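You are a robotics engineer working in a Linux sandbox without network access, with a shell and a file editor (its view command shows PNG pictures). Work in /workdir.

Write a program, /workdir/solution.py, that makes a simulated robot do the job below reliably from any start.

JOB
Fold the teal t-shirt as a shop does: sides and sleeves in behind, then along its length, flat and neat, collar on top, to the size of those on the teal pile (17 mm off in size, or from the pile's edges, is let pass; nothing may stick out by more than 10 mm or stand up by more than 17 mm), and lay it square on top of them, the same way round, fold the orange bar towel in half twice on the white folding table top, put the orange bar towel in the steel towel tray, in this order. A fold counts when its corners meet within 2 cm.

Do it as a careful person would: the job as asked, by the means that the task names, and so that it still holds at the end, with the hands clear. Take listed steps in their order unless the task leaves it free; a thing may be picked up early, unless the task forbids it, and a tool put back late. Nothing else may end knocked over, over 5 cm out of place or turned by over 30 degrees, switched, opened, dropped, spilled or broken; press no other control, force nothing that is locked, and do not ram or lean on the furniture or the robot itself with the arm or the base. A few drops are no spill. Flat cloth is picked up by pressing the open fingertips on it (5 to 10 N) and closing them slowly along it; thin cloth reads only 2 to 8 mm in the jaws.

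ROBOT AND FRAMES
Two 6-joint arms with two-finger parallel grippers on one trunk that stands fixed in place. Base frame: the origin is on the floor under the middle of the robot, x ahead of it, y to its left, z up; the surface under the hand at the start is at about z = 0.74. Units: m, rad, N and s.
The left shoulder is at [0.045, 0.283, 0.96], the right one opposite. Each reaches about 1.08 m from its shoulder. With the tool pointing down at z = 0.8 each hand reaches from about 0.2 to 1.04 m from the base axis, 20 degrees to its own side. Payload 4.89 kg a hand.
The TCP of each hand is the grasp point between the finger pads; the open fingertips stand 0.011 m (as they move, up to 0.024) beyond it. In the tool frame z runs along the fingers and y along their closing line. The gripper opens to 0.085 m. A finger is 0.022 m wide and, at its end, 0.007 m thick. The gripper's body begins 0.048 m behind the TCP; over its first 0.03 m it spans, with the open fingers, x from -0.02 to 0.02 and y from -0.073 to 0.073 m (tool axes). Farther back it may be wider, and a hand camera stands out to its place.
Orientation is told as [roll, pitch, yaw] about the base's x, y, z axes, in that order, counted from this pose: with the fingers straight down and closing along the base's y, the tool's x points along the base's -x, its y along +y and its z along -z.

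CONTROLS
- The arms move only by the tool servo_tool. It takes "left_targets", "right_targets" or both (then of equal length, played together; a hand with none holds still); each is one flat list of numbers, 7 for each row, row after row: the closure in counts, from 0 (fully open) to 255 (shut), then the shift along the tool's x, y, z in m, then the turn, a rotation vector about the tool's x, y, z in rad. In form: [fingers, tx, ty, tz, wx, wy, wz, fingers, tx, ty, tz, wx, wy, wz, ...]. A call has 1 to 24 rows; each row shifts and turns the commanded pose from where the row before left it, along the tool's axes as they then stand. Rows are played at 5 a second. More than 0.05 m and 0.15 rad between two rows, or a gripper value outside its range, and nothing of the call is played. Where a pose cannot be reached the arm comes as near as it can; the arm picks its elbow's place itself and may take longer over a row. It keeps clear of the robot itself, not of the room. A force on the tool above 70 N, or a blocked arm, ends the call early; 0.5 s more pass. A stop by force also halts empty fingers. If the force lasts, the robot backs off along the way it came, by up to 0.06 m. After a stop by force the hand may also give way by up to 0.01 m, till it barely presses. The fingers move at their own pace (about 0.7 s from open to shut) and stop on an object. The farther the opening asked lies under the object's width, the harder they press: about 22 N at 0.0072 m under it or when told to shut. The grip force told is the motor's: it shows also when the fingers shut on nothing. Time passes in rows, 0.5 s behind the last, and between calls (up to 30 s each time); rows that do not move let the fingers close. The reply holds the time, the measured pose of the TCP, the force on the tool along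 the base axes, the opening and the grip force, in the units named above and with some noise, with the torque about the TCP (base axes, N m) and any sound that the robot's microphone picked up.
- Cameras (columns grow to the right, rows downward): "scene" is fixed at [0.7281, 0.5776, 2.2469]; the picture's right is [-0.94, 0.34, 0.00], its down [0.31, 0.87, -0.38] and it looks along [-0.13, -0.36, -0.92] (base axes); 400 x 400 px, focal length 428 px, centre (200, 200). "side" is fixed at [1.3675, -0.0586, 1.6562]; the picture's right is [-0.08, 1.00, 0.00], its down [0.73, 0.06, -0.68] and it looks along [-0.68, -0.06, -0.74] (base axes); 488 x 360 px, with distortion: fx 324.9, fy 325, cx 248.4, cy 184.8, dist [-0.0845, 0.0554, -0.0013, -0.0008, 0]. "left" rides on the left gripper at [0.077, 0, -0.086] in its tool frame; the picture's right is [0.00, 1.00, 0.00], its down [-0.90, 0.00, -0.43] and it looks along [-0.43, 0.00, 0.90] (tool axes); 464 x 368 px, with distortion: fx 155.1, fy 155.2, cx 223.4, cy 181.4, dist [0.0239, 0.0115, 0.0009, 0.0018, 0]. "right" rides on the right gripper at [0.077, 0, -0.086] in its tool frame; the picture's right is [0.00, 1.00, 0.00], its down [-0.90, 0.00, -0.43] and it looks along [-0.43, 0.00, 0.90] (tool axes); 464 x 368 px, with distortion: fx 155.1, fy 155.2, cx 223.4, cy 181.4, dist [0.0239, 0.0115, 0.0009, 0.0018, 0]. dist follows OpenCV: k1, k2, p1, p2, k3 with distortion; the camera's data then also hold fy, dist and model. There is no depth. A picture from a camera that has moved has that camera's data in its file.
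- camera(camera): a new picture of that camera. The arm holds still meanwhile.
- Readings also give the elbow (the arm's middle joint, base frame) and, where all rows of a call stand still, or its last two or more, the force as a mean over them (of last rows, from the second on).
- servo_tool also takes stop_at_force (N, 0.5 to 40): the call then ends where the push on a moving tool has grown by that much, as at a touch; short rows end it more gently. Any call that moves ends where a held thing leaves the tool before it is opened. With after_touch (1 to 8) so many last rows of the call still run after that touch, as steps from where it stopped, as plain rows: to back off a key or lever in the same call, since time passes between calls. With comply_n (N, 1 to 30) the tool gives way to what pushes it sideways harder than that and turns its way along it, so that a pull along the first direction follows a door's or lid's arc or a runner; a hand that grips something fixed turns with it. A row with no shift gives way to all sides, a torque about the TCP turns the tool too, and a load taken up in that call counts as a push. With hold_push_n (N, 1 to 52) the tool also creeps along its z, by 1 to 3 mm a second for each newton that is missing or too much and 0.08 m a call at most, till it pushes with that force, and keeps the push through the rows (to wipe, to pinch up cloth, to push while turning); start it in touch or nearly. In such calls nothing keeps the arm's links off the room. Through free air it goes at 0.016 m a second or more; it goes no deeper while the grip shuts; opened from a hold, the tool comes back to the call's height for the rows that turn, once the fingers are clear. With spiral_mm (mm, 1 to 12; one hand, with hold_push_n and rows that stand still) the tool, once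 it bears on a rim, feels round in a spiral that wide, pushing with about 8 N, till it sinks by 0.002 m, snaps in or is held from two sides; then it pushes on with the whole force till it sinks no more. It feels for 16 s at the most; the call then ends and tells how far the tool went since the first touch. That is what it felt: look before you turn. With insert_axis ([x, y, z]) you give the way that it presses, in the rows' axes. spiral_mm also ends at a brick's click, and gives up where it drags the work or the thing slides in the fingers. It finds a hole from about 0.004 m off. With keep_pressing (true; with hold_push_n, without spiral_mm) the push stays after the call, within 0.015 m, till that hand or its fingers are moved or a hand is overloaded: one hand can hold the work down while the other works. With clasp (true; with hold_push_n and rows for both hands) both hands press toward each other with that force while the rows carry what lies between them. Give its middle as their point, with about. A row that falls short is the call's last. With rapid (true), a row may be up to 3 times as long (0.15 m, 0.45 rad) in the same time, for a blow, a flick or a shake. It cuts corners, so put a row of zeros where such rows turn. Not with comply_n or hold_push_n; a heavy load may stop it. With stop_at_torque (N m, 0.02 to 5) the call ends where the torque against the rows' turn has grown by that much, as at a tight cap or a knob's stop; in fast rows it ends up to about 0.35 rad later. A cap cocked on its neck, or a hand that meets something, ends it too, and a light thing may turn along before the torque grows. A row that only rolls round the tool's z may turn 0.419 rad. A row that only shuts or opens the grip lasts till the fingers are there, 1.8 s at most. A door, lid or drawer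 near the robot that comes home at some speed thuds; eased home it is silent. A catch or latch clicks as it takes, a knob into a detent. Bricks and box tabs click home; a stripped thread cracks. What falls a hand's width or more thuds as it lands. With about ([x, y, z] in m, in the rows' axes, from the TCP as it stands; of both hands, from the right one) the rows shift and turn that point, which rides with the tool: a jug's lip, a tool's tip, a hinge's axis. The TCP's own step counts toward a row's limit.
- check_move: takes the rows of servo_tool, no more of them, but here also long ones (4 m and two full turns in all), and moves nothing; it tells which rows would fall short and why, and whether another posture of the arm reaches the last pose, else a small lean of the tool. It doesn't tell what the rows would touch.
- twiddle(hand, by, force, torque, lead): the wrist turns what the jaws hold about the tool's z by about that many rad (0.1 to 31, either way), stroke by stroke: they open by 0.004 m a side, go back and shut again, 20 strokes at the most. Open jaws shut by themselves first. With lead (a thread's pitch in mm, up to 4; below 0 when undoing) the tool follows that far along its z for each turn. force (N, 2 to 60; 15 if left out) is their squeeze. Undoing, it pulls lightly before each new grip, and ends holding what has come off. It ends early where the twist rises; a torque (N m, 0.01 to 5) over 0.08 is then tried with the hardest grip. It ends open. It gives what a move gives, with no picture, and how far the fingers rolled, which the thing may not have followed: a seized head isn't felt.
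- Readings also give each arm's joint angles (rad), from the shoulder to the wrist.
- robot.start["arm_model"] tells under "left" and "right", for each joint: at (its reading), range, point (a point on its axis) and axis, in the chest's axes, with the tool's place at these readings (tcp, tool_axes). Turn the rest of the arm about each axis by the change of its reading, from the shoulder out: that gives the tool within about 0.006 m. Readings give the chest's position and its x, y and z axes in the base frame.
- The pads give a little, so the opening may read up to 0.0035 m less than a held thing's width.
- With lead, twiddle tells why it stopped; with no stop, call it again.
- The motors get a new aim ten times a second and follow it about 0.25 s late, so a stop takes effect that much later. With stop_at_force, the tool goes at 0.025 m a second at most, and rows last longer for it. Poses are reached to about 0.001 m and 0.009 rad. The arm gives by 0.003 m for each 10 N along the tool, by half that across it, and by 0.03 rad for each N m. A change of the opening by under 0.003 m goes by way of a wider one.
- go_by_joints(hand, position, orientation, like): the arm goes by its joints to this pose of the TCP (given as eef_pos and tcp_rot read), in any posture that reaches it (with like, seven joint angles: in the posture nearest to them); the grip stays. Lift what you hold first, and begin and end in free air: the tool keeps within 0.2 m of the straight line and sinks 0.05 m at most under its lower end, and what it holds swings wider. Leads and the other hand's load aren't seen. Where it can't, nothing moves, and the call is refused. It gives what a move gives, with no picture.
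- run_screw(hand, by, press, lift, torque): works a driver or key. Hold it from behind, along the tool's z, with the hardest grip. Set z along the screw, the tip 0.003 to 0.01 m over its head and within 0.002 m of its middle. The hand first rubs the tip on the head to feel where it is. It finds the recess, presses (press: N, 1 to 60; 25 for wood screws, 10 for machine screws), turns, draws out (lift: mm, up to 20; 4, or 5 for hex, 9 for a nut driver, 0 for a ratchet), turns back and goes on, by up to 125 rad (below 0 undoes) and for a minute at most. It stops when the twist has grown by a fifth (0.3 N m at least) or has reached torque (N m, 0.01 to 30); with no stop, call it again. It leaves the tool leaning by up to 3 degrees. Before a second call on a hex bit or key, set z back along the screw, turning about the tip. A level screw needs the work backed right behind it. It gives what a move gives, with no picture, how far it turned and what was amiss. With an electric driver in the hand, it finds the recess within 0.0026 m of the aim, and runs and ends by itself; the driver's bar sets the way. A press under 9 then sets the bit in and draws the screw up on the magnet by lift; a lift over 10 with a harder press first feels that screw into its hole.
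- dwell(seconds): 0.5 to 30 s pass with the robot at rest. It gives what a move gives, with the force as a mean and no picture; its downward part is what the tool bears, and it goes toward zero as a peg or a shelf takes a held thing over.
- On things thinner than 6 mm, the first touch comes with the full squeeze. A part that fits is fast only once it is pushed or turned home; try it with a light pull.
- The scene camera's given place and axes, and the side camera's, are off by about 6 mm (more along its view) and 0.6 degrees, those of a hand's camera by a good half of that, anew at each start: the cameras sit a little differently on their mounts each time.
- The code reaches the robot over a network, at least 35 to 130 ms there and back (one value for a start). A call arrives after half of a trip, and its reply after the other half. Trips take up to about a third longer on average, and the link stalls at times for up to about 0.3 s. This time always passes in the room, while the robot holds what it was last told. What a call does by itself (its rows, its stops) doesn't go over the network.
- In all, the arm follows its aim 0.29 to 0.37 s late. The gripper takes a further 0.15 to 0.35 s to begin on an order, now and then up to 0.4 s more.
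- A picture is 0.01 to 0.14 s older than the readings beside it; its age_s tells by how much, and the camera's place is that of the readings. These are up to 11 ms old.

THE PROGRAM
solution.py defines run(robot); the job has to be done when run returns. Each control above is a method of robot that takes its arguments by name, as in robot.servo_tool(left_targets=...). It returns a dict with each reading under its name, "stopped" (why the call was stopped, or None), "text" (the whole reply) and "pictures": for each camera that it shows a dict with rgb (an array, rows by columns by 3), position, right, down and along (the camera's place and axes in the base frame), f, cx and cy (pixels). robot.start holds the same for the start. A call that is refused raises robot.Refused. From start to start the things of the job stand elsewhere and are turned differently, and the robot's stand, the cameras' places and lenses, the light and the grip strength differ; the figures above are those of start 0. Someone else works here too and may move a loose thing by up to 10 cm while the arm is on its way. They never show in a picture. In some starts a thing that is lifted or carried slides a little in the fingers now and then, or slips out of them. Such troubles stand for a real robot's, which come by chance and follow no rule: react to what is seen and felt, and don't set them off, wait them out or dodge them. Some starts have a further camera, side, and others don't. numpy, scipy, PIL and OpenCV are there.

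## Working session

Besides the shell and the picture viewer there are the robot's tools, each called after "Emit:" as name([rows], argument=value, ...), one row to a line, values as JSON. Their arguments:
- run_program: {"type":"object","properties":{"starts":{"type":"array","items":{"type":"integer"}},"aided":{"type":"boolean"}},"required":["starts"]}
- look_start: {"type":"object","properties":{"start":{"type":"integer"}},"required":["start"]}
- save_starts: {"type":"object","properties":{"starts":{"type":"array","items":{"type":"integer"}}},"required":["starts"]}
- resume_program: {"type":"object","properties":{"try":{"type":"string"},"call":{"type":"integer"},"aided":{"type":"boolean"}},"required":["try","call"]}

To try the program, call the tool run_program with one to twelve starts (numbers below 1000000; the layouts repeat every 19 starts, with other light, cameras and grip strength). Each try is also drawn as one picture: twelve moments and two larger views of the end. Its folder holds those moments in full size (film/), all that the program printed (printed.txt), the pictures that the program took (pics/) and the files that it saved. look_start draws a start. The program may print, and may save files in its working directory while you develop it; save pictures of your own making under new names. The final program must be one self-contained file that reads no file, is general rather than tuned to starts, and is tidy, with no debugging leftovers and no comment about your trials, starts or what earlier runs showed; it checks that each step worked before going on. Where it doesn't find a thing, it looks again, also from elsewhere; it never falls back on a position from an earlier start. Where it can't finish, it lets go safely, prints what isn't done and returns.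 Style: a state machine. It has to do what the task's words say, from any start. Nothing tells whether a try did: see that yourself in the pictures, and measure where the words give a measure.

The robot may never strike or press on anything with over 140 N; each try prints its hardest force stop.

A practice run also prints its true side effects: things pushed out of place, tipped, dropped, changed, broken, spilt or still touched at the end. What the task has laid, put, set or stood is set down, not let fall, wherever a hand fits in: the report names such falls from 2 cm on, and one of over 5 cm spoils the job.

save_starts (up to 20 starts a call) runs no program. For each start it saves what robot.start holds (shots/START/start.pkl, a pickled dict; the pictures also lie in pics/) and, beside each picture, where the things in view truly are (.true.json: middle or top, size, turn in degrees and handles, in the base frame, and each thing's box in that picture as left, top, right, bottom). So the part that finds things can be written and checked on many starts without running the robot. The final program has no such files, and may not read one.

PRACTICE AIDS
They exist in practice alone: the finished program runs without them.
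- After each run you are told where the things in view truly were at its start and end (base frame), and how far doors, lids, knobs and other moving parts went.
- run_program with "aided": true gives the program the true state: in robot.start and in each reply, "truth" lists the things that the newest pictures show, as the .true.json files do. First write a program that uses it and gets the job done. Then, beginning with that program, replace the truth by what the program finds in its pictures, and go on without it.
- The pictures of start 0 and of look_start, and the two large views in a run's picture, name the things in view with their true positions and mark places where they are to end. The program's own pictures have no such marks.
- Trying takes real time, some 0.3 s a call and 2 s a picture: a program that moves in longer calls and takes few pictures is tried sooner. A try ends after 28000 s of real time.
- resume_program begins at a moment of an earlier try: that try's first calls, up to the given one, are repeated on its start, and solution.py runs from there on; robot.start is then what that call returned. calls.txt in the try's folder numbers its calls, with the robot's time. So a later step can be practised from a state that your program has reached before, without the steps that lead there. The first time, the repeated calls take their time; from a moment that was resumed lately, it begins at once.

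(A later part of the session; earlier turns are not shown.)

```bash
cd /workdir && cat dev/vision.py && cat dev/log.py
```

```text
FLAT_SIDE = [(0, 0.1665), (0.261, 0.1665), (0.247, 0.202), (0.338, 0.259), (0.403, 0.148)]
FOLDED_SIDE = [(0, 0.085), (0.428, 0.085)]
NECK = [(0.436, 0.068), (0.448, 0.055), (0.436, 0.03), (0.432, 0)]
PILE_SHAPE = np.array([(-0.103, -0.079), (-0.086, -0.086), (0.069, -0.091), (0.087, -0.087), (0.107, -0.045), (0.096, 0),
                       (0.107, 0.052), (0.088, 0.089), (0.072, 0.092), (-0.087, 0.084), (-0.104, 0.076), (-0.11, 0)])
PILE_SIZE = np.array([0.229, 0.189])
PILE_TOP = 0.782
TOWEL_SIZE = np.array([0.336, 0.258])
TRAY_RIM = np.array([0.223, 0.183])
RIM_TOP = 0.76
FINGER_ROW = 203


def turning(angle):
    return np.array([direction(angle), leftward(direction(angle))]).T


def box_shape(size, middle=(0, 0)):
    return np.array([(1, -1), (1, 1), (-1, 1), (-1, -1)]) * size / 2 + middle


def shirt_shape(left, right):
    """The shirt's outline from the hem's middle, x toward the collar, given its left and right sides."""
    return np.vstack([np.array(right + NECK[:-1]) * (1, -1), (left + NECK)[::-1]])


def border_shapes(size, width):
    """Four bands along the sides of a box."""
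    return [box_shape(size + (width - size) * axis, sign * size / 2 * axis) for axis in np.eye(2) for sign in (1, -1)]


def project(picture, points):
    d = points - np.asarray(picture["position"])
    depth = np.maximum(d @ np.asarray(picture["along"]), 1e-3)
    x, y = d @ np.asarray(picture["right"]) / depth, d @ np.asarray(picture["down"]) / depth
    k1, k2, p1, p2, k3 = picture["dist"] if picture.get("dist") is not None else np.zeros(5)
    r2 = np.minimum(x * x + y * y, 9.0)
    gain = 1 + r2 * (k1 + r2 * (k2 + r2 * k3))
    x, y = x * gain + 2 * p1 * x * y + p2 * (r2 + 2 * x * x), y * gain + p1 * (r2 + 2 * y * y) + 2 * p2 * x * y
    return picture["f"] * x + picture["cx"] - 0.5, picture.get("fy", picture["f"]) * y + picture["cy"] - 0.5


class Place:
    """A point and a heading on the table."""

    def __init__(self, origin, angle):
        self.origin, self.angle = np.asarray(origin, float), angle
        self.along, self.across = turning(angle).T

    def point(self, along, across):
        return self.origin + along * self.along + across * self.across

    def to_base(self, points):
        return self.origin + points @ turning(self.angle).T

    def to_local(self, points):
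        return (points - self.origin) @ turning(self.angle)

    def headings(self, step):
        """Headings round its own, so many degrees apart."""
        return self.angle + np.radians(np.arange(-30, 31, step))

    def halfway(self, place):
        return Place((self.origin + place.origin) / 2, heading(self.along + place.along))

    def agrees(self, place, within):
        return np.linalg.norm(self.origin - place.origin) < within and abs(wrap(self.angle - place.angle)) < 0.15


class Blob:
    """The outline of a patch of colour in the base frame; its edge is the part that the view does not cut off."""

    def __init__(self, points, in_view=slice(None)):
        moments = cv2.moments(points.astype(np.float32))
        self.points, self.edge, self.area = points, points[in_view], moments["m00"]
        self.whole = len(self.edge) == len(points)
        self.centre = np.array([moments["m10"], moments["m01"]]) / moments["m00"]


def largest(blobs):
    return max(blobs, key=lambda blob: blob.area)


class TopView:
    """Hand pictures redrawn on a level plane, each point from the nearest camera, balanced so that the table is white."""

    def __init__(self, pictures, centre, half, z, pixel=0.001, blind=0):
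        self.corner, self.pixel = np.asarray(centre) - half, pixel
        xs, ys = (np.arange(0, 2 * h, pixel) for h in np.broadcast_to(half, 2))
        grid = np.stack(np.broadcast_arrays(xs[None] + self.corner[0], ys[:, None] + self.corner[1], z), -1)
        self.rgb, nearest = np.zeros(grid.shape, np.float32), np.full(grid.shape[:2], np.inf)
        for picture in pictures:
            u, v = (np.clip(c, -9, 9999).astype(np.float32) for c in project(picture, grid))
            seen = (u > 1) & (u < picture["rgb"].shape[1] - 2) & (v > 1) & (v < FINGER_ROW)
            seen &= np.abs(u - picture["cx"]) >= blind
            rgb = cv2.remap(np.ascontiguousarray(picture["rgb"]), u, v, cv2.INTER_CUBIC).astype(np.float32)
            sample = picture["rgb"][::4, ::4].reshape(-1, 3)
            darkest = sample.min(1)
            white = np.median(sample[darkest >= np.percentile(darkest, 85)], axis=0)
            distance = np.where(seen, np.linalg.norm(grid - picture["position"], axis=-1), np.inf)
            self.rgb[distance < nearest] = rgb[distance < nearest] / np.maximum(white, 1)
            nearest = np.minimum(nearest, distance)
        self.seen = np.isfinite(nearest)

    def area_of(self, polygon):
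        corners = np.round((polygon - self.corner) / self.pixel).astype(np.int32)
        return cv2.fillPoly(np.zeros(self.seen.shape, np.uint8), [corners], 1) > 0

    def mask(self, colour):
        red, green, blue = np.moveaxis(self.rgb, -1, 0)
        more, less = (green, red) if colour == "teal" else (red, blue)
        tint = cv2.GaussianBlur((more - less) / (more + less + 0.08), (0, 0), 0.001 / self.pixel)
        strong = tint[tint > 0.17]
        if strong.size * self.pixel ** 2 < 0.002:
            return np.zeros(tint.shape, np.uint8)
        mask = tint > (0.32 if colour == "teal" else 0.4) * np.median(strong)
        return cv2.morphologyEx(mask.astype(np.uint8), cv2.MORPH_OPEN, np.ones((3, 3), np.uint8))

    def blobs(self, colour, apart=None, within=None):
        """The patches of a colour that lie outside one polygon and inside another."""
        mask = self.mask(colour)
        if apart is not None:
            mask[self.area_of(apart)] = 0
        if within is not None:
            mask[~self.area_of(within)] = 0
        contours = cv2.findContours(mask, cv2.RETR_EXTERNAL, cv2.CHAIN_APPROX_NONE)[0]
        inside = cv2.erode(np.pad(self.seen[1:-1, 1:-1], 1).astype(np.uint8), np.ones((5, 5), np.uint8))
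        return [Blob(self.corner + self.pixel * c[:, 0], inside[c[:, 0, 1], c[:, 0, 0]] > 0)
                for c in contours if cv2.contourArea(c) * self.pixel ** 2 > 0.003]

    def search(self, layers, angles):
        """Where polygons, moved and turned together, cover the most of their fields; and how well, from 0 to 1."""
        reach = int(max(np.linalg.norm(polygon, axis=1).max() for _, polygon in layers) / self.pixel) + 2
        best, place = 0.0, None
        for angle in angles:
            score = 0
            for field, polygon in layers:
                corners = np.round(16 * (polygon @ turning(angle).T / self.pixel + reach)).astype(np.int32)
                stencil = cv2.fillPoly(np.zeros((2 * reach + 1,) * 2, np.float32), [corners], 1, shift=4)
                cover = cv2.filter2D(field.astype(np.float32), -1, stencil / stencil.sum(), borderType=cv2.BORDER_CONSTANT)
                score = score + np.log(np.maximum(cover, 0.02)) / len(layers)
            _, peak, _, at = cv2.minMaxLoc(score)
            if np.exp(peak) > best:
                best, place = np.exp(peak), Place(self.corner + self.pixel * np.array(at), angle)
        return place, best

    def find_pile(self, angles):
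        """A teal box of the pile's size with a clear border; its heading is known but for a half turn."""
        teal = self.mask("teal")
        layers = [(teal, band) for band in border_shapes(PILE_SIZE - 0.045, 0.016)]
        layers += [(1 - teal, band) for band in border_shapes(PILE_SIZE + 0.008, 0.016)]
        place, score = self.search(layers, angles)
        return place if score > 0.7 else None

    def fit_pile(self, angles):
        """The pile's top shirt, heading toward its collar."""
        box = self.find_pile(angles)
        blobs = self.blobs("teal", within=box.to_base(box_shape(PILE_SIZE + 0.025))) if box else []
        if not blobs:
            return None
        blob = largest(blobs)
        points = blob.centre + (blob.points - blob.centre) * np.sqrt(Blob(PILE_SHAPE).area / blob.area)
        return best_fit(points, PILE_SHAPE, (box.angle, box.angle + np.pi))

    def find_tray(self, angles):
        """The dark line of the tray's rim."""
        cloth = cv2.dilate(self.mask("teal") | self.mask("orange"), np.ones((3, 3), np.uint8))
        grey = np.where(self.seen, self.rgb.mean(-1), 0).astype(np.float32)
        dark = cv2.morphologyEx(grey, cv2.MORPH_BLACKHAT, np.ones((int(0.026 / self.pixel) | 1,) * 2, np.uint8))
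        dark = np.minimum(dark / 0.35, 1) * (1 - cloth) * self.seen
        place, score = self.search([(dark, band) for band in border_shapes(TRAY_RIM, 0.009)], angles)
        return place if score > 0.12 else None


class Fit(Place):
    """The place and heading at which a shape best matches outline points."""

    def __init__(self, points, shape, angle, origin=None):
        sides = list(zip(shape, np.roll(shape, -1, 0)))
        runs = [np.linspace(a, b, int(np.linalg.norm(b - a) / 0.001) + 2) for a, b in sides]
        normals = np.vstack([np.tile(-leftward(unit(b - a)), (len(run), 1)) for (a, b), run in zip(sides, runs)])
        tree = cKDTree(np.vstack(runs))
        super().__init__(points.mean(0) - turning(angle) @ tree.data.mean(0) if origin is None else origin, angle)
        for _ in range(25):
            self.local = self.to_local(points)
            distance, nearest = tree.query(self.local)
            normal = normals[nearest]
            miss = ((self.local - tree.data[nearest]) * normal).sum(1)
            weight = 1 / np.hypot(1, distance / 0.006)
            slopes = np.column_stack([normal, self.local[:, 0] * normal[:, 1] - self.local[:, 1] * normal[:, 0]])
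            step = np.linalg.lstsq(slopes * weight[:, None], miss * weight, rcond=None)[0]
            super().__init__(self.to_base(step[:2]), self.angle + step[2])
        self.points, self.error = points, distance.mean()
        self.typical, self.worst = np.percentile(distance, (50, 99))

    def edge(self, axis, near, span):
        """The line through the outline where its coordinate axis is about near, over a span of the other one."""
        value, run = self.local[:, axis], self.local[:, 1 - axis]
        chosen = (np.abs(value - near) < 0.04) & (run > min(span)) & (run < max(span))
        if chosen.sum() < 10:
            raise Trouble("an edge is not where it should be")
        return np.poly1d(np.polyfit(run[chosen], value[chosen], 1))


def best_fit(points, shape, angles):
    return min((Fit(points, shape, angle) for angle in angles), key=lambda fit: fit.error)


import time
T0 = time.time()
LOG = open("log.txt", "w")
V = {}
PICS = [0]


def note(*a):
    print(*a, file=LOG, flush=True)


def show(A, tag, hands=HANDS):
    r = A.reply
    note("  ", tag, "t=%.1f real=%.0f" % (r["time"], time.time() - T0), r["stopped"] or "", *["| %s %s w%.1f f%.0f Fz%.1f" % (h[0], np.round(A.measured(h)[:6], 3).tolist(), 1000 * A.width(h), r[h + "_grip_force"], A.push(h)) for h in hands])


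def truth(A, name):
    for o in A.reply.get("truth") or []:
        if o["name"] == name: note("   TRUTH", name[:6], o["centre"], o.get("corners", o.get("yaw")), o.get("top_z", ""))


def spy(cls, name, after=None, before=None):
    real = getattr(cls, name)

    def wrapped(self, *a, **k):
        if before: before(self, *a, **k)
        try:
            out = real(self, *a, **k)
        except Trouble as e:
            if cls is Job: show(self.arms, "TROUBLE %s" % e)
            raise
        if after: after(self, out, *a, **k)
        return out
    setattr(cls, name, wrapped)


def counted(self, out, camera):
    PICS[0] += 1


def play_note(self, out, paths, **k):
    if not out: show(self, "CUT")


def where(p):
    return "%s %.1f" % (p.origin.round(4), np.degrees(p.angle)) if p else None


def fit_note(f):
    note("   fit", where(f), "err %.4f %.4f" % (f.error, f.worst), "extent", f.local.min(0).round(3), f.local.max(0).round(3))


spy(Arms, "picture", counted)
spy(Arms, "play", play_note)
spy(Fingers, "rub", lambda s, o, hands, *a, **k: show(s.arms, "gathered", hands))
spy(Fingers, "set_openings", lambda s, o, *rows: show(s.arms, "shut" if len(rows) == 1 else "rebite", rows[0]) if not any(rows[-1].values()) else None)
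spy(Fingers, "carry", lambda s, o, goals, *a: show(s.arms, "carried", list(goals)))
spy(Fingers, "pat", lambda s, o, hand, *a: show(s.arms, "patted", [hand]))
spy(Eyes, "cloth", lambda s, o, centre, colour, *a: (note("   pics", PICS[0] - 2, PICS[0] - 1), truth(s.arms, "teal t-shirt" if colour == "teal" else "orange bar towel")))
spy(Eyes, "pile", lambda s, o, *a: (note("   pile", where(o)), truth(s.arms, "folded teal t-shirt")))
spy(Eyes, "tray", lambda s, o, *a: (note("   tray", where(o)), truth(s.arms, "steel towel tray")))
spy(Eyes, "cloth_shift", lambda s, o, hands: note("   shift %.4f hoverpics" % o, PICS[0] - len(hands)))
spy(Eyes, "glance_at_pile", lambda s, o, *a: note("   overpics", where(o), PICS[0] - 1))
spy(Eyes, "glance_at_tray", lambda s, o, *a: note("   traypics", where(o), PICS[0] - 1))
spy(Slope, "__init__", lambda s, o, *a: note("   slope early %.2f short %.2f" % (s.early, s.short)))
AFTER = {"inspect_shirt": lambda s: fit_note(s.shirt), "inspect_towel": lambda s: fit_note(s.towel),
         "inspect_stack": lambda s: note("   stack", s.stack.min(0).round(3), s.stack.max(0).round(3))}
HOOK = [None]


def instrument(state):
    name = state.name.lower()

    def after(s, out):
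        AFTER.get(name, lambda s: None)(s)
        if HOOK[0]: HOOK[0](state.name, s)
    spy(Job, name, after, lambda s: note(state.name, "t=%.1f" % s.arms.reply["time"]))


def run(robot):
    V.update(VARIANTS.get(robot.start["left_eef_pos"][0]) or {}); note(V)
    globals().update({k: v for k, v in V.items() if k.isupper()})
    HOOK[0] = robot.hook if type(robot).__name__ == "Mock" else None
    if not globals().get("READY"):
        globals()["READY"] = True
        prepare()
        for state in State:
            if state is not State.DONE: instrument(state)
    job = Job(robot)
    job.work()
    note("END", job.undone, "t=%.1f real=%.0f" % (job.arms.reply["time"], time.time() - T0))
```

Emit:
run_program(starts=[19,27,25,32,23,20,22,36,34,35,30,24], aided=false)

```text
start 19: the program ran to its end; ended at 394 s after 157 calls; force stops 0; side effects: none; picture: runs/014_start19/film.png
truly, at the start (base frame, m): teal t-shirt middle [0.689, 0.049, 0.742]; orange bar towel middle [0.773, -0.39, 0.741]; white folding table top top [0.62, 0.05, 0.74], turned 90.0 degrees; towel tray top [0.432, 0.435, 0.744], turned -90.0 degrees; folded teal t-shirt middle [0.741, 0.411, 0.771], turned 119.0 degrees; folded teal t-shirt middle [0.738, 0.423, 0.75], turned 116.0 degrees; steel towel tray middle [0.432, 0.435, 0.75], turned -90.0 degrees
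truly, at the end (base frame, m): teal t-shirt middle [0.746, 0.421, 0.792]; orange bar towel middle [0.423, 0.44, 0.748]; white folding table top top [0.62, 0.05, 0.74], turned 90.0 degrees; towel tray top [0.432, 0.435, 0.744], turned -90.0 degrees; steel towel tray middle [0.432, 0.435, 0.75], turned -90.0 degrees; folded teal t-shirt middle [0.741, 0.411, 0.771], turned 119.0 degrees; folded teal t-shirt middle [0.738, 0.423, 0.75], turned 116.0 degrees
Done.

start 27: the program ran to its end; ended at 379 s after 155 calls; force stops 0; side effects: none; picture: runs/014_start27/film.png
truly, at the start (base frame, m): teal t-shirt middle [0.639, 0.0, 0.742]; orange bar towel middle [0.68, -0.456, 0.741]; white folding table top top [0.57, 0.0, 0.74], turned 90.0 degrees; towel tray top [0.426, 0.453, 0.744], turned -144.0 degrees
truly, at the end (base frame, m): teal t-shirt middle [0.752, 0.393, 0.792]; orange bar towel middle [0.423, 0.447, 0.748]; white folding table top top [0.57, 0.0, 0.74], turned 90.0 degrees; towel tray top [0.426, 0.453, 0.744], turned -144.0 degrees; steel towel tray middle [0.426, 0.453, 0.75], turned -144.0 degrees; folded teal t-shirt middle [0.738, 0.384, 0.771], turned 106.0 degrees; folded teal t-shirt middle [0.736, 0.386, 0.75], turned 103.0 degrees
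Done.

start 25: the program ran to its end; ended at 418 s after 170 calls; force stops 0; side effects: none; picture: runs/014_start25/film.png
truly, at the start (base frame, m): teal t-shirt middle [0.689, 0.049, 0.742]; orange bar towel middle [0.76, -0.377, 0.741]; white folding table top top [0.62, 0.05, 0.74], turned 90.0 degrees; towel tray top [0.437, 0.504, 0.744], turned 108.0 degrees; folded teal t-shirt middle [0.775, 0.404, 0.771], turned 82.0 degrees; steel towel tray middle [0.437, 0.504, 0.75], turned 108.0 degrees; folded teal t-shirt middle [0.777, 0.418, 0.75], turned 80.0 degrees
truly, at the end (base frame, m): teal t-shirt middle [0.788, 0.404, 0.793]; orange bar towel middle [0.437, 0.499, 0.748]; white folding table top top [0.62, 0.05, 0.74], turned 90.0 degrees; towel tray top [0.437, 0.504, 0.744], turned 108.0 degrees; steel towel tray middle [0.437, 0.504, 0.75], turned 108.0 degrees; folded teal t-shirt middle [0.775, 0.404, 0.771], turned 82.0 degrees
Not done: the towel's corners do not meet

start 32: the program ran to its end; ended at 402 s after 156 calls; force stops 0; side effects: none; picture: runs/014_start32/film.png
truly, at the start (base frame, m): teal t-shirt middle [0.689, 0.099, 0.742]; orange bar towel middle [0.769, -0.373, 0.741]; white folding table top top [0.62, 0.1, 0.74], turned 90.0 degrees; towel tray top [0.503, 0.538, 0.744], turned 88.0 degrees; folded teal t-shirt middle [0.76, 0.492, 0.771], turned 90.0 degrees
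truly, at the end (base frame, m): teal t-shirt middle [0.766, 0.492, 0.793]; orange bar towel middle [0.496, 0.538, 0.749]; white folding table top top [0.62, 0.1, 0.74], turned 90.0 degrees; towel tray top [0.503, 0.538, 0.744], turned 88.0 degrees; steel towel tray middle [0.503, 0.538, 0.75], turned 88.0 degrees; folded teal t-shirt middle [0.76, 0.492, 0.771], turned 90.0 degrees; folded teal t-shirt middle [0.761, 0.501, 0.75], turned 87.0 degrees
Done.

start 23: the program ran to its end; ended at 414 s after 152 calls; force stops 0; side effects: none; picture: runs/014_start23/film.png
truly, at the start (base frame, m): teal t-shirt middle [0.639, 0.1, 0.742]; orange bar towel middle [0.689, -0.357, 0.741]; white folding table top top [0.57, 0.1, 0.74], turned 90.0 degrees; towel tray top [0.428, 0.576, 0.744], turned 92.0 degrees; folded teal t-shirt middle [0.697, 0.438, 0.771], turned 79.0 degrees; folded teal t-shirt middle [0.7, 0.449, 0.75], turned 76.0 degrees
truly, at the end (base frame, m): teal t-shirt middle [0.716, 0.428, 0.793]; orange bar towel middle [0.428, 0.58, 0.748]; white folding table top top [0.57, 0.1, 0.74], turned 90.0 degrees; towel tray top [0.428, 0.576, 0.744], turned 92.0 degrees; steel towel tray middle [0.428, 0.576, 0.75], turned 92.0 degrees; folded teal t-shirt middle [0.697, 0.438, 0.771], turned 79.0 degrees; folded teal t-shirt middle [0.7, 0.449, 0.75], turned 76.0 degrees
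Done.

start 20: the program ran to its end; ended at 502 s after 192 calls; force stops 0; side effects: none; picture: runs/014_start20/film.png
truly, at the start (base frame, m): teal t-shirt middle [0.661, -0.05, 0.742]; orange bar towel middle [0.619, 0.413, 0.741]; white folding table top top [0.73, -0.05, 0.74], turned -90.0 degrees; towel tray top [0.885, -0.49, 0.744], turned 56.0 degrees; folded teal t-shirt middle [0.581, -0.372, 0.771], turned -100.0 degrees; folded teal t-shirt middle [0.577, -0.384, 0.75], turned -103.0 degrees
truly, at the end (base frame, m): teal t-shirt middle [0.574, -0.37, 0.792]; orange bar towel middle [0.895, -0.481, 0.748]; white folding table top top [0.73, -0.05, 0.74], turned -90.0 degrees; towel tray top [0.885, -0.49, 0.744], turned 56.0 degrees; folded teal t-shirt middle [0.581, -0.372, 0.771], turned -100.0 degrees; folded teal t-shirt middle [0.577, -0.384, 0.75], turned -103.0 degrees
FOLD_SECOND_SIDE: the cloth is no longer where it was
FOLD_SECOND_SIDE: the cloth is no longer where it was
Done.

start 22: the program ran to its end; ended at 447 s after 165 calls; force stops 0; side effects: none; picture: runs/014_start22/film.png
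truly, at the start (base frame, m): teal t-shirt middle [0.689, -0.001, 0.742]; orange bar towel middle [0.755, -0.452, 0.741]; white folding table top top [0.62, 0.0, 0.74], turned 90.0 degrees; towel tray top [0.516, 0.42, 0.744], turned 166.0 degrees; folded teal t-shirt middle [0.818, 0.381, 0.771], turned 91.0 degrees; steel towel tray middle [0.516, 0.42, 0.75], turned 166.0 degrees
truly, at the end (base frame, m): teal t-shirt middle [0.826, 0.381, 0.793]; orange bar towel middle [0.514, 0.417, 0.748]; white folding table top top [0.62, 0.0, 0.74], turned 90.0 degrees; towel tray top [0.516, 0.42, 0.744], turned 166.0 degrees; steel towel tray middle [0.516, 0.42, 0.75], turned 166.0 degrees
Done.

start 36: the program ran to its end; ended at 403 s after 157 calls; force stops 0; side effects: none; picture: runs/014_start36/film.png
truly, at the start (base frame, m): teal t-shirt middle [0.689, 0.0, 0.742]; orange bar towel middle [0.748, -0.466, 0.741]; white folding table top top [0.62, 0.0, 0.74], turned 90.0 degrees; towel tray top [0.506, 0.403, 0.744], turned -175.0 degrees; folded teal t-shirt middle [0.813, 0.322, 0.771], turned 91.0 degrees; steel towel tray middle [0.506, 0.403, 0.75], turned -175.0 degrees; folded teal t-shirt middle [0.814, 0.33, 0.75], turned 88.0 degrees
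truly, at the end (base frame, m): teal t-shirt middle [0.826, 0.325, 0.793]; orange bar towel middle [0.51, 0.399, 0.748]; white folding table top top [0.62, 0.0, 0.74], turned 90.0 degrees; towel tray top [0.506, 0.403, 0.744], turned -175.0 degrees; steel towel tray middle [0.506, 0.403, 0.75], turned -175.0 degrees
Not done: the shirt lies 18 mm off the pile's size or edges

start 34: the program ran to its end; ended at 384 s after 155 calls; force stops 0; side effects: none; picture: runs/014_start34/film.png
truly, at the start (base frame, m): teal t-shirt middle [0.689, 0.0, 0.742]; orange bar towel middle [0.737, -0.471, 0.741]; white folding table top top [0.62, 0.0, 0.74], turned 90.0 degrees; towel tray top [0.554, 0.438, 0.744], turned -81.0 degrees; folded teal t-shirt middle [0.817, 0.343, 0.771], turned 89.0 degrees; folded teal t-shirt middle [0.819, 0.353, 0.75], turned 86.0 degrees; steel towel tray middle [0.554, 0.438, 0.75], turned -81.0 degrees
truly, at the end (base frame, m): teal t-shirt middle [0.835, 0.343, 0.794]; orange bar towel middle [0.553, 0.422, 0.749]; white folding table top top [0.62, 0.0, 0.74], turned 90.0 degrees; towel tray top [0.554, 0.438, 0.744], turned -81.0 degrees; steel towel tray middle [0.554, 0.438, 0.75], turned -81.0 degrees
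Not done: the towel lies over the tray's rim

start 35: the program ran to its end; ended at 392 s after 157 calls; force stops 0; side effects: none; picture: runs/014_start35/film.png
truly, at the start (base frame, m): teal t-shirt middle [0.689, 0.099, 0.742]; orange bar towel middle [0.759, -0.352, 0.741]; white folding table top top [0.62, 0.1, 0.74], turned 90.0 degrees; towel tray top [0.45, 0.551, 0.744], turned 95.0 degrees; folded teal t-shirt middle [0.78, 0.473, 0.771], turned 92.0 degrees; folded teal t-shirt middle [0.78, 0.481, 0.75], turned 90.0 degrees
truly, at the end (base frame, m): teal t-shirt middle [0.786, 0.476, 0.794]; orange bar towel middle [0.442, 0.548, 0.748]; white folding table top top [0.62, 0.1, 0.74], turned 90.0 degrees; towel tray top [0.45, 0.551, 0.744], turned 95.0 degrees; steel towel tray middle [0.45, 0.551, 0.75], turned 95.0 degrees; folded teal t-shirt middle [0.78, 0.473, 0.771], turned 92.0 degrees; folded teal t-shirt middle [0.78, 0.481, 0.75], turned 90.0 degrees
Done.

start 30: the program ran to its end; ended at 463 s after 180 calls; force stops 0; side effects: none; picture: runs/014_start30/film.png
truly, at the start (base frame, m): teal t-shirt middle [0.689, -0.05, 0.742]; orange bar towel middle [0.759, -0.492, 0.741]; white folding table top top [0.62, -0.05, 0.74], turned 90.0 degrees; towel tray top [0.499, 0.361, 0.744], turned -139.0 degrees; folded teal t-shirt middle [0.801, 0.272, 0.771], turned 87.0 degrees; steel towel tray middle [0.499, 0.361, 0.75], turned -139.0 degrees
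truly, at the end (base frame, m): teal t-shirt middle [0.821, 0.273, 0.793]; orange bar towel middle [0.495, 0.355, 0.748]; white folding table top top [0.62, -0.05, 0.74], turned 90.0 degrees; towel tray top [0.499, 0.361, 0.744], turned -139.0 degrees; steel towel tray middle [0.499, 0.361, 0.75], turned -139.0 degrees
FOLD_TOWEL_TWICE: the second hand does not hold both layers
Not done: the towel's corners do not meet

start 24: the program ran to its end; ended at 450 s after 169 calls; force stops 0; side effects: none; picture: runs/014_start24/film.png
truly, at the start (base frame, m): teal t-shirt middle [0.661, -0.05, 0.742]; orange bar towel middle [0.595, 0.401, 0.741]; white folding table top top [0.73, -0.05, 0.74], turned -90.0 degrees; towel tray top [0.915, -0.502, 0.744], turned -8.0 degrees; folded teal t-shirt middle [0.569, -0.418, 0.771], turned -104.0 degrees; folded teal t-shirt middle [0.565, -0.428, 0.75], turned -106.0 degrees
truly, at the end (base frame, m): teal t-shirt middle [0.555, -0.414, 0.793]; orange bar towel middle [0.925, -0.499, 0.748]; white folding table top top [0.73, -0.05, 0.74], turned -90.0 degrees; towel tray top [0.915, -0.502, 0.744], turned -8.0 degrees; folded teal t-shirt middle [0.57, -0.418, 0.771], turned -104.0 degrees; folded teal t-shirt middle [0.565, -0.428, 0.75], turned -106.0 degrees
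Done.
```

```bash
cd /workdir && cat dev/lg.sh dev/vw.py && ls runs/014_start19 && cat runs/014_start19/log.txt | cut -c1-220
```

```text
#!/bin/bash
# usage: lg.sh RUN START : compact log
sed -e 's/\[[^]]*\] w/w/g' -e 's/ real=[0-9]*//' runs/$1_start$2/log.txt | grep -v "gathered\|pics \|TRUTH folded\|TRUTH steel" | cut -c1-${3:-170}
"""vw.py RUN starts what [out]: what = list of (STATE, k[, j]) -> k-th look logged in that state; drawn from above"""
import sys,glob,re; sys.path.insert(0,'dev')
from tmpl import *
def looks(run,s):
    L=open(f'runs/{run}_start{s}/log.txt').read().split('\n'); F=[f for f in sorted(glob.glob(f'runs/{run}_start{s}/pics/*.png')) if '/000_' not in f]
    out=[]; prev=state=None
    for i,l in enumerate(L):
        if re.match(r'^[A-Z_]+ t=',l): prev,state=state,l.split()[0]
        if l.strip().startswith('pics'):
            a,b=map(int,l.split()[1:3]); fit=next((x for x in L[i+1:i+3] if x.strip().startswith('fit')),None)
            if fit: m=re.match(r'\s*fit \[(.*?)\] (\S+)',fit); fit=(np.array(m[1].split(),float),np.radians(float(m[2])))
            out.append(dict(state=state,prev=prev,files=(F[a],F[b]),fit=fit))
    return out
def tile(run,s,name,k,j=0,res=0.001):
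    T=truth(s%19); LL=[l for l in looks(run,s) if l['state']==name or (l['prev']==name and l['state'].startswith('INSPECT'))]
    if name.startswith(('NEATEN','CHECK')): LL=[l for l in LL if l['state']==name]
    size={'NEATEN_STACK':(0.15,0.13),'CHECK_STACK':(0.15,0.13),'CHECK_TRAY':(0.15,0.13),'FOLD_TOWEL_TWICE':(0.12,0.1),'FOLD_TOWEL_ONCE':(0.19,0.1),'SLIDE_TOWEL':(0.19,0.16),'FOLD_FIRST_SIDE':(0.25,0.28),'FIND_THINGS':(0.25,0.28)}.get(name,(0.25,0.13))
    try: l=LL[k]
    except IndexError: return np.zeros((len(np.arange(size[0],-size[0],-res)),len(np.arange(-size[1],size[1],res)),3),np.uint8)
    box=None; z=0.745
    if 'STACK' in name and name!='STACK_SHIRT': p=T['folded teal t-shirt']; c=p['centre'][:2]; a=np.radians(p['yaw']+90); box=(0.1145,0.0945); z=0.796
    elif name=='CHECK_TRAY': p=T['towel tray']; c=p['top'][:2]; a=np.radians(p['yaw'])
    elif l['fit'] is None: c=np.array(load(l['files'][0])['position'][:2]); a=0
    else:
        c,a=l['fit']
        if 'TOWEL' not in name: c=c+0.22*np.array([np.cos(a),np.sin(a)])
    u=np.array([np.cos(a),np.sin(a)])
    im,ok=warp(load(l['files'][j]),np.array(c),u,-size[0],size[0],size[1],z,res); im=np.ascontiguousarray(im.clip(0,255).astype(np.uint8))
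    if box:
        q=lambda s,t:(int((t+size[1])/res),int((size[0]-s)/res)); cv2.rectangle(im,q(box[0],-box[1]),q(-box[0],box[1]),(255,0,0),1)
    cv2.putText(im,str(s),(4,16),0,0.6,(255,0,0),2); return im
if __name__=='__main__':
    run=sys.argv[1]; S=eval(sys.argv[2]); rows=[]; per=int(sys.argv[4]) if len(sys.argv)>4 else 6
    for w in sys.argv[3].split(','):
        p=w.split(':'); ims=[tile(run,s,p[0],int(p[1]) if len(p)>1 else 0,int(p[2]) if len(p)>2 else 0,float(p[3]) if len(p)>3 else 0.001) for s in S]
        while len(ims)%per: ims.append(ims[0]*0)
        rows+=[np.hstack(ims[i:i+per]) for i in range(0,len(ims),per)]
    W=max(r.shape[1] for r in rows); save('dev/o.png',np.vstack([np.pad(r,((0,0),(0,W-r.shape[1]),(0,0))) for r in rows]))
calls.txt
film
film.png
log.txt
pics
printed.txt
solution.py
{'PEEL': 0.0}
FIND_THINGS t=0.0
INSPECT_SHIRT t=8.9
   pics 4 5
   fit [0.9186 0.0694] 185.1 err 0.0017 0.0035 extent [-0.    -0.256] [0.445 0.256]
FOLD_FIRST_SIDE t=22.9
   shift 0.0023 hoverpics 6
   gathered t=37.9 real=138  | l [0.544, -0.048, 0.743, 0.089, 0.002, 0.005] w15.0 f1 Fz6.1 | r [0.887, -0.017, 0.743, 0.093, -0.038, -0.008] w16.0 f1 Fz4.6
   shut t=43.6 real=287  | l [0.545, -0.048, 0.743, 0.089, -0.004, 0.002] w4.4 f7 Fz6.3 | r [0.887, -0.017, 0.743, 0.093, -0.039, -0.009] w4.5 f10 Fz5.8
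   rebite t=46.6 real=395  | l [0.545, -0.048, 0.743, 0.089, -0.005, 0.002] w3.1 f42 Fz1.4 | r [0.886, -0.017, 0.743, 0.093, -0.038, -0.009] w3.7 f25 Fz2.2
   carried t=50.3 real=530  | r [0.889, -0.05, 0.769, 0.088, -0.072, -0.039] w3.1 f42 Fz0.0 | l [0.547, -0.082, 0.769, 0.087, -0.002, -0.0] w3.1 f42 Fz0.9
INSPECT_SHIRT t=54.2
   pics 10 11
   fit [0.9214 0.0175] 185.5 err 0.0020 0.0079 extent [-0.002 -0.257] [0.443 0.087]
FOLD_SECOND_SIDE t=74.9
   shift 0.0047 hoverpics 12
   gathered t=90.5 real=724  | l [0.875, 0.095, 0.742, 0.098, -0.005, 0.002] w16.2 f1 Fz5.5 | r [0.53, 0.063, 0.742, 0.094, 0.0, -0.003] w15.4 f1 Fz7.3
   shut t=92.4 real=772  | l [0.875, 0.095, 0.743, 0.096, -0.004, 0.005] w2.4 f42 Fz5.6 | r [0.531, 0.063, 0.742, 0.092, -0.003, -0.0] w3.5 f41 Fz7.7
   carried t=97.1 real=884  | l [0.876, 0.077, 0.769, 0.098, -0.071, 0.042] w1.8 f42 Fz0.1 | r [0.529, 0.045, 0.771, 0.094, -0.002, 0.002] w3.5 f42 Fz-0.5
INSPECT_SHIRT t=100.2
   pics 14 15
   fit [0.9269 0.0255] 185.9 err 0.0025 0.0067 extent [-0.003 -0.085] [0.446 0.085]
LIFT_STRIP t=113.6
   pile [0.7419 0.4124] -151.4
   shift 0.0071 hoverpics 18
   gathered t=143.5 real=1122  | l [0.71, 0.048, 0.745, -1.463, -0.012, 0.088] w14.8 f2 Fz6.8 | r [0.718, -0.051, 0.744, 1.668, 0.0, -0.087] w15.6 f2 Fz5.5
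   shut t=149.2 real=1353  | l [0.71, 0.048, 0.745, -1.462, -0.008, 0.089] w6.9 f14 Fz6.2 | r [0.718, -0.051, 0.745, 1.668, 0.006, -0.087] w6.4 f15 Fz5.7
   carried t=152.0 real=1440  | l [0.707, 0.049, 1.028, -1.463, -0.012, 0.089] w6.9 f14 Fz-0.1 | r [0.717, -0.053, 1.029, 1.668, 0.009, -0.086] w6.4 f14 Fz-0.4
LAY_SHIRT t=152.0
   slope early 0.08 short 0.00
   carried t=156.3 real=1538  | l [0.596, 0.384, 1.031, -1.071, -0.01, 0.032] w6.9 f13 Fz-0.1 | r [0.642, 0.295, 1.031, 2.067, -0.157, -0.228] w6.4 f13 Fz-1.5
   overpics [0.7407 0.4075] -151.6 20
   carried t=159.4 real=1632  | l [0.722, 0.454, 0.882, -1.07, 0.004, 0.002] w6.9 f13 Fz-0.4 | r [0.77, 0.365, 0.882, 2.074, -0.451, -0.533] w6.0 f14 Fz0.0
   carried t=166.9 real=1828  | l [0.792, 0.493, 0.816, -1.068, 0.004, 0.0] w6.9 f13 Fz-0.1
INSPECT_STACK t=169.9
   pics 21 22
   stack [-0.111 -0.109] [0.12  0.087]
PAT_STACK t=181.7
   patted t=213.4 real=2573  | l [0.653, 0.402, 0.817, 0.506, -0.0, -0.0] w85.1 f0 Fz-0.5
INSPECT_STACK t=213.4
   pics 23 24
   stack [-0.117 -0.108] [0.124 0.086]
INSPECT_TOWEL t=221.8
   pics 25 26
   fit [ 0.7727 -0.3907] -3.8 err 0.0036 0.0101 extent [-0.168 -0.128] [0.168 0.128]
SLIDE_TOWEL t=234.7
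   shift 0.0040 hoverpics 27
INSPECT_TOWEL t=247.5
   pics 28 29
   fit [ 0.6291 -0.0874] -6.2 err 0.0027 0.0047 extent [-0.167 -0.128] [0.168 0.129]
FOLD_TOWEL_ONCE t=255.7
   shift 0.0028 hoverpics 30
   gathered t=270.4 real=2684  | l [0.486, -0.071, 0.742, -0.101, 0.003, -0.0] w15.7 f0 Fz6.6 | r [0.772, -0.102, 0.742, -0.108, -0.003, 0.0] w15.3 f0 Fz4.1
   shut t=272.3 real=2693  | l [0.486, -0.071, 0.742, -0.101, 0.001, 0.004] w2.3 f42 Fz6.4 | r [0.772, -0.101, 0.742, -0.108, -0.009, -0.001] w2.3 f41 Fz5.6
   carried t=275.4 real=2709  | l [0.493, 0.021, 0.769, -0.101, 0.001, 0.004] w2.3 f42 Fz0.0 | r [0.782, -0.012, 0.767, -0.108, -0.003, 0.0] w2.3 f42 Fz0.5
INSPECT_TOWEL t=278.4
   pics 32 33
   fit [ 0.6343 -0.0353] -6.4 err 0.0010 0.0057 extent [-0.176 -0.066] [0.174 0.066]
FOLD_TOWEL_TWICE t=290.6
   shift 0.0104 hoverpics 34
   gathered t=304.9 real=2760  | l [0.641, 0.021, 0.742, -1.682, 0.008, 0.092] w14.3 f1 Fz4.9
   shut t=307.4 real=2770  | l [0.641, 0.021, 0.742, -1.681, 0.013, 0.095] w3.5 f42 Fz5.7
   carried t=308.4 real=2781  | l [0.641, 0.021, 0.759, -1.681, 0.013, 0.095] w3.5 f42 Fz-0.1
   shut t=311.2 real=2813  | r [0.626, -0.079, 0.75, 1.462, -0.01, -0.095] w4.1 f42 Fz-0.2
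   carried t=315.4 real=2860  | l [0.531, 0.035, 0.769, -1.681, 0.011, 0.097] w3.5 f41 Fz0.2 | r [0.518, -0.067, 0.767, 1.462, -0.012, -0.095] w4.1 f42 Fz0.1
INSPECT_TOWEL t=318.6
   pics 36 37
   fit [ 0.5797 -0.024 ] -4.9 err 0.0018 0.0047 extent [-0.088 -0.068] [0.089 0.068]
LIFT_TOWEL t=329.3
   tray [0.43  0.434] -90.0
   shift 0.0063 hoverpics 40
   gathered t=351.9 real=2920  | l [0.531, -0.018, 0.743, 1.491, -0.1, 0.011] w14.7 f3 Fz3.6
   shut t=357.6 real=2959  | l [0.531, -0.019, 0.744, 1.49, -0.103, 0.008] w6.8 f13 Fz5.0
   rebite t=360.4 real=2973  | l [0.532, -0.019, 0.748, 1.491, -0.111, 0.011] w6.2 f32 Fz6.5
   carried t=363.0 real=2988  | l [0.59, -0.022, 0.93, 1.489, 0.003, -0.004] w3.4 f42 Fz-0.4
LAY_TOWEL t=363.0
   carried t=365.9 real=3003  | l [0.429, 0.297, 0.929, 0.011, 0.004, 0.0] w3.4 f42 Fz0.1
   traypics [0.43  0.432] -90.0 41
   carried t=370.1 real=3028  | l [0.429, 0.49, 0.765, 0.005, -0.002, -0.002] w3.4 f42 Fz-0.1
INSPECT_TRAY t=373.2
   tray [0.43  0.434] -90.0
   pics 44 45
END {} t=394.1 real=3064
```

```bash
cd /workdir && for s in 19 27 25 32 23 20 22 36 34 35 30 24; do echo "== $s"; grep -E "stack|slope|TROUBLE|END|fit" runs/014_start$s/log.txt | cut -c1-170; done
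```

```text
== 19
   fit [0.9186 0.0694] 185.1 err 0.0017 0.0035 extent [-0.    -0.256] [0.445 0.256]
   fit [0.9214 0.0175] 185.5 err 0.0020 0.0079 extent [-0.002 -0.257] [0.443 0.087]
   fit [0.9269 0.0255] 185.9 err 0.0025 0.0067 extent [-0.003 -0.085] [0.446 0.085]
   slope early 0.08 short 0.00
   stack [-0.111 -0.109] [0.12  0.087]
   stack [-0.117 -0.108] [0.124 0.086]
   fit [ 0.7727 -0.3907] -3.8 err 0.0036 0.0101 extent [-0.168 -0.128] [0.168 0.128]
   fit [ 0.6291 -0.0874] -6.2 err 0.0027 0.0047 extent [-0.167 -0.128] [0.168 0.129]
   fit [ 0.6343 -0.0353] -6.4 err 0.0010 0.0057 extent [-0.176 -0.066] [0.174 0.066]
   fit [ 0.5797 -0.024 ] -4.9 err 0.0018 0.0047 extent [-0.088 -0.068] [0.089 0.068]
END {} t=394.1 real=3064
== 27
   fit [0.8694 0.0211] 185.2 err 0.0014 0.0038 extent [-0.002 -0.258] [0.447 0.258]
   fit [ 0.8716 -0.0294] 185.8 err 0.0021 0.0068 extent [-0.002 -0.257] [0.444 0.087]
   fit [ 0.8749 -0.0235] 186.1 err 0.0027 0.0100 extent [-0.001 -0.085] [0.443 0.087]
   slope early 0.04 short 0.00
   stack [-0.119 -0.102] [0.121 0.089]
   stack [-0.124 -0.102] [0.122 0.087]
   fit [ 0.6803 -0.4553] 5.3 err 0.0046 0.0111 extent [-0.167 -0.127] [0.166 0.127]
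   fit [ 0.629  -0.0866] 4.4 err 0.0035 0.0059 extent [-0.165 -0.128] [0.165 0.128]
   fit [ 0.6256 -0.0395] 4.6 err 0.0014 0.0036 extent [-0.174 -0.065] [0.171 0.066]
   fit [ 0.5734 -0.0399] 5.1 err 0.0012 0.0049 extent [-0.087 -0.067] [0.09  0.067]
END {} t=378.6 real=3024
== 25
   fit [0.9177 0.0702] 185.2 err 0.0014 0.0034 extent [-0.001 -0.258] [0.447 0.258]
   fit [0.9222 0.0188] 185.8 err 0.0017 0.0049 extent [-0.004 -0.259] [0.447 0.088]
   fit [0.926  0.0222] 185.6 err 0.0028 0.0055 extent [-0.002 -0.089] [0.446 0.085]
   slope early 0.06 short 0.00
   stack [-0.109 -0.105] [0.121 0.1  ]
   stack [-0.119 -0.106] [0.119 0.101]
   fit [ 0.7599 -0.3772] -1.6 err 0.0046 0.0117 extent [-0.167 -0.128] [0.167 0.126]
   fit [ 0.6264 -0.0875] -4.4 err 0.0034 0.0061 extent [-0.167 -0.128] [0.167 0.128]
   fit [ 0.6305 -0.0408] -3.7 err 0.0012 0.0038 extent [-0.174 -0.065] [0.172 0.066]
   fit [ 0.5775 -0.0353] -3.7 err 0.0013 0.0039 extent [-0.088 -0.067] [0.088 0.067]
END {'folds': "the towel's corners do not meet"} t=418.4 real=3191
== 32
   fit [0.9184 0.1204] 185.2 err 0.0019 0.0039 extent [ 0.001 -0.256] [0.444 0.256]
   fit [0.9228 0.0688] 185.5 err 0.0019 0.0069 extent [-0.002 -0.258] [0.444 0.087]
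   fit [0.9271 0.0719] 185.1 err 0.0025 0.0057 extent [ 0.    -0.087] [0.446 0.087]
   slope early 0.08 short 0.06
   stack [-0.109 -0.095] [0.119 0.089]
   stack [-0.111 -0.096] [0.117 0.09 ]
   fit [ 0.7687 -0.3727] -1.1 err 0.0037 0.0103 extent [-0.169 -0.128] [0.168 0.128]
   fit [ 0.6283 -0.0894] -3.4 err 0.0026 0.0050 extent [-0.167 -0.129] [0.168 0.129]
   fit [ 0.6301 -0.0419] -3.1 err 0.0010 0.0061 extent [-0.177 -0.066] [0.173 0.066]
   fit [ 0.579  -0.0362] -3.6 err 0.0018 0.0051 extent [-0.089 -0.069] [0.09  0.068]
END {} t=402.2 real=3254
== 23
   fit [0.8692 0.1196] 184.9 err 0.0014 0.0038 extent [-0.002 -0.258] [0.447 0.258]
   fit [0.8733 0.0654] 185.2 err 0.0017 0.0059 extent [-0.006 -0.26 ] [0.447 0.09 ]
   fit [0.8783 0.0686] 185.4 err 0.0018 0.0048 extent [-0.006 -0.087] [0.449 0.089]
   slope early 0.00 short 0.00
   stack [-0.123 -0.092] [0.117 0.092]
   stack [-0.127 -0.092] [0.116 0.095]
   fit [ 0.688  -0.3572] -6.9 err 0.0034 0.0101 extent [-0.169 -0.128] [0.168 0.129]
   fit [ 0.6253 -0.0885] -10.4 err 0.0021 0.0045 extent [-0.167 -0.129] [0.167 0.128]
   fit [ 0.6348 -0.0401] -9.6 err 0.0010 0.0048 extent [-0.175 -0.066] [0.172 0.067]
   fit [ 0.5739 -0.0284] -14.2 err 0.0029 0.0075 extent [-0.092 -0.071] [0.09  0.068]
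END {} t=413.8 real=3342
== 20
   fit [ 0.4302 -0.07  ] 5.1 err 0.0042 0.0063 extent [ 0.004 -0.252] [0.441 0.251]
   fit [ 0.4263 -0.0164] 5.4 err 0.0037 0.0115 extent [ 0.    -0.253] [0.439 0.085]
   TROUBLE the cloth is no longer where it was t=90.4 real=1032  | l [0.817, -0.064, 0.767, 0.094, -0.002, 0.005] w37.4 f0 Fz0.2 | r [0.476, -0.094, 0.769, 0.099, 0.001, 
   fit [ 0.4263 -0.0163] 5.5 err 0.0036 0.0111 extent [ 0.    -0.254] [0.439 0.085]
   TROUBLE the cloth is no longer where it was t=129.1 real=1089  | l [0.817, -0.062, 0.767, 0.099, -0.004, 0.002] w37.7 f0 Fz-0.1 | r [0.475, -0.094, 0.769, 0.1, 0.0, -0
   fit [ 0.4265 -0.0162] 5.5 err 0.0037 0.0115 extent [ 0.001 -0.254] [0.439 0.086]
   fit [ 0.4205 -0.0235] 6.3 err 0.0017 0.0082 extent [-0.006 -0.089] [0.451 0.09 ]
   slope early 0.00 short 0.00
   stack [-0.104 -0.101] [0.117 0.102]
   stack [-0.112 -0.101] [0.119 0.102]
   fit [0.6187 0.4133] 8.0 err 0.0024 0.0080 extent [-0.17  -0.131] [0.171 0.129]
   fit [0.6296 0.0869] 7.3 err 0.0012 0.0028 extent [-0.169 -0.131] [0.168 0.131]
   fit [0.6364 0.0379] 8.2 err 0.0017 0.0071 extent [-0.175 -0.068] [0.177 0.067]
   fit [0.5893 0.0298] 9.1 err 0.0031 0.0081 extent [-0.091 -0.069] [0.093 0.07 ]
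END {} t=502.0 real=3581
== 22
   fit [0.919  0.0202] 185.2 err 0.0015 0.0045 extent [-0.002 -0.259] [0.446 0.258]
   fit [ 0.9234 -0.0314] 185.9 err 0.0017 0.0057 extent [-0.005 -0.26 ] [0.446 0.089]
   fit [ 0.9275 -0.027 ] 185.7 err 0.0023 0.0076 extent [-0.005 -0.089] [0.453 0.091]
   slope early 0.08 short 0.01
   stack [-0.107 -0.101] [0.122 0.09 ]
   stack [-0.114 -0.102] [0.123 0.092]
   fit [ 0.7551 -0.4526] -4.6 err 0.0027 0.0087 extent [-0.17  -0.129] [0.169 0.129]
   fit [ 0.6271 -0.0878] -7.2 err 0.0017 0.0038 extent [-0.168 -0.13 ] [0.169 0.129]
   fit [ 0.6349 -0.0389] -5.5 err 0.0014 0.0074 extent [-0.178 -0.066] [0.175 0.067]
   fit [ 0.5838 -0.0282] -0.8 err 0.0027 0.0070 extent [-0.09  -0.068] [0.092 0.069]
END {} t=447.5 real=3505
== 36
   fit [0.9198 0.0209] 185.2 err 0.0019 0.0054 extent [-0.003 -0.26 ] [0.448 0.26 ]
   fit [ 0.9252 -0.0346] 185.3 err 0.0025 0.0094 extent [-0.005 -0.26 ] [0.447 0.096]
   fit [ 0.9326 -0.0413] 183.8 err 0.0025 0.0090 extent [-0.006 -0.087] [0.451 0.086]
   slope early 0.03 short 0.00
   stack [-0.114 -0.103] [0.123 0.088]
   stack [-0.124 -0.104] [0.125 0.088]
   fit [ 0.7484 -0.4661] 8.8 err 0.0026 0.0087 extent [-0.17  -0.129] [0.17 0.13]
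   fit [ 0.6287 -0.0864] 7.2 err 0.0011 0.0028 extent [-0.168 -0.13 ] [0.168 0.13 ]
   fit [ 0.6234 -0.0412] 7.4 err 0.0017 0.0081 extent [-0.179 -0.067] [0.176 0.067]
   fit [ 0.5688 -0.0423] 7.2 err 0.0034 0.0084 extent [-0.089 -0.07 ] [0.093 0.069]
END {'shirt': "the shirt lies 18 mm off the pile's size or edges"} t=403.2 real=2938
== 34
   fit [0.9187 0.0197] 185.1 err 0.0019 0.0039 extent [ 0.    -0.256] [0.445 0.255]
   fit [ 0.924  -0.0345] 185.7 err 0.0018 0.0072 extent [-0.004 -0.258] [0.444 0.088]
   fit [ 0.9291 -0.0317] 185.4 err 0.0021 0.0062 extent [-0.002 -0.085] [0.446 0.086]
   slope early 0.05 short 0.00
   stack [-0.112 -0.104] [0.122 0.088]
   stack [-0.125 -0.105] [0.119 0.09 ]
   fit [ 0.7362 -0.4696] -5.5 err 0.0054 0.0138 extent [-0.166 -0.128] [0.166 0.125]
   fit [ 0.6265 -0.0899] -8.7 err 0.0040 0.0066 extent [-0.166 -0.127] [0.166 0.127]
   fit [ 0.6347 -0.0435] -7.4 err 0.0016 0.0037 extent [-0.173 -0.065] [0.17  0.065]
   fit [ 0.5869 -0.0374] -10.5 err 0.0016 0.0068 extent [-0.087 -0.067] [0.093 0.067]
END {'tray': "the towel lies over the tray's rim"} t=384.1 real=3038
== 35
   fit [0.9191 0.12  ] 185.3 err 0.0014 0.0031 extent [-0.    -0.257] [0.447 0.257]
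   fit [0.9238 0.0674] 185.4 err 0.0016 0.0054 extent [-0.003 -0.258] [0.445 0.089]
   fit [0.9268 0.0686] 184.2 err 0.0039 0.0111 extent [-0.002 -0.088] [0.448 0.088]
   slope early 0.08 short 0.06
   stack [-0.109 -0.099] [0.12  0.088]
   stack [-0.111 -0.101] [0.119 0.089]
   fit [ 0.7592 -0.3529] 7.0 err 0.0026 0.0085 extent [-0.17  -0.129] [0.17 0.13]
   fit [ 0.6273 -0.0891] 3.8 err 0.0011 0.0031 extent [-0.168 -0.131] [0.169 0.13 ]
   fit [ 0.6234 -0.0393] 3.7 err 0.0017 0.0089 extent [-0.179 -0.067] [0.176 0.067]
   fit [ 0.57   -0.0398] 6.8 err 0.0034 0.0077 extent [-0.09 -0.07] [0.092 0.069]
END {} t=392.4 real=3225
== 30
   fit [ 0.9193 -0.03  ] 184.9 err 0.0015 0.0034 extent [-0.001 -0.257] [0.446 0.257]
   fit [ 0.9241 -0.0839] 185.1 err 0.0022 0.0078 extent [-0.006 -0.258] [0.445 0.094]
   fit [ 0.9283 -0.0879] 184.0 err 0.0028 0.0079 extent [-0.004 -0.085] [0.449 0.086]
   slope early 0.00 short 0.00
   stack [-0.116 -0.093] [0.118 0.088]
   stack [-0.124 -0.094] [0.116 0.089]
   fit [ 0.758  -0.4921] -8.4 err 0.0038 0.0103 extent [-0.169 -0.128] [0.168 0.128]
   fit [ 0.6278 -0.0864] -10.6 err 0.0026 0.0051 extent [-0.167 -0.129] [0.167 0.129]
   fit [ 0.6396 -0.0394] -9.5 err 0.0010 0.0056 extent [-0.176 -0.066] [0.173 0.067]
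   TROUBLE the second hand does not hold both layers t=323.2 real=3204  | l [0.652, 0.012, 0.76, -1.728, 0.018, 0.092] w2.3 f31 Fz-0.1 | r [0.634, -0.084, 0.751, 1.407, -
   fit [ 0.6552 -0.0336] -11.6 err 0.0053 0.0295 extent [-0.174 -0.071] [0.148 0.069]
   fit [ 0.5852 -0.014 ] -9.5 err 0.0051 0.0220 extent [-0.088 -0.07 ] [0.107 0.078]
END {'folds': "the towel's corners do not meet"} t=463.3 real=3513
== 24
   fit [ 0.4307 -0.0703] 5.2 err 0.0034 0.0055 extent [ 0.003 -0.253] [0.443 0.254]
   fit [ 0.4281 -0.0154] 5.4 err 0.0033 0.0109 extent [-0.    -0.254] [0.44  0.086]
   fit [ 0.4223 -0.0211] 6.2 err 0.0019 0.0052 extent [ 0.    -0.087] [0.445 0.086]
   slope early 0.00 short 0.00
   stack [-0.113 -0.096] [0.119 0.09 ]
   stack [-0.116 -0.096] [0.116 0.089]
   fit [0.5952 0.4001] 2.1 err 0.0051 0.0128 extent [-0.166 -0.126] [0.167 0.127]
   fit [0.631  0.0882] 0.8 err 0.0039 0.0063 extent [-0.166 -0.128] [0.164 0.128]
   fit [0.6324 0.0395] 1.1 err 0.0015 0.0032 extent [-0.169 -0.065] [0.172 0.065]
   fit [0.5838 0.0364] 2.0 err 0.0015 0.0048 extent [-0.088 -0.067] [0.089 0.068]
END {} t=450.2 real=3499
```

```bash
cd /workdir && python - <<'E'
s=open('dev/vw.py').read()
s=s.replace("if name.startswith(('NEATEN','CHECK')): LL","if name in ('INSPECT_STACK','INSPECT_TRAY'): LL")
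s=s.replace("'NEATEN_STACK':(0.15,0.13),'CHECK_STACK':(0.15,0.13),'CHECK_TRAY':(0.15,0.13)","'INSPECT_STACK':(0.15,0.13),'INSPECT_TRAY':(0.15,0.13)")
s=s.replace("if 'STACK' in name and name!='STACK_SHIRT':","if name=='INSPECT_STACK':").replace("elif name=='CHECK_TRAY'","elif name=='INSPECT_TRAY'")
open('dev/vw.py','w').write(s)
E
python dev/vw.py 014 "[19,27,25,32,23,20,22,36,34,35,30,24]" INSPECT_STACK:-1:0:0.0008 6
```

```text
(no output)
```

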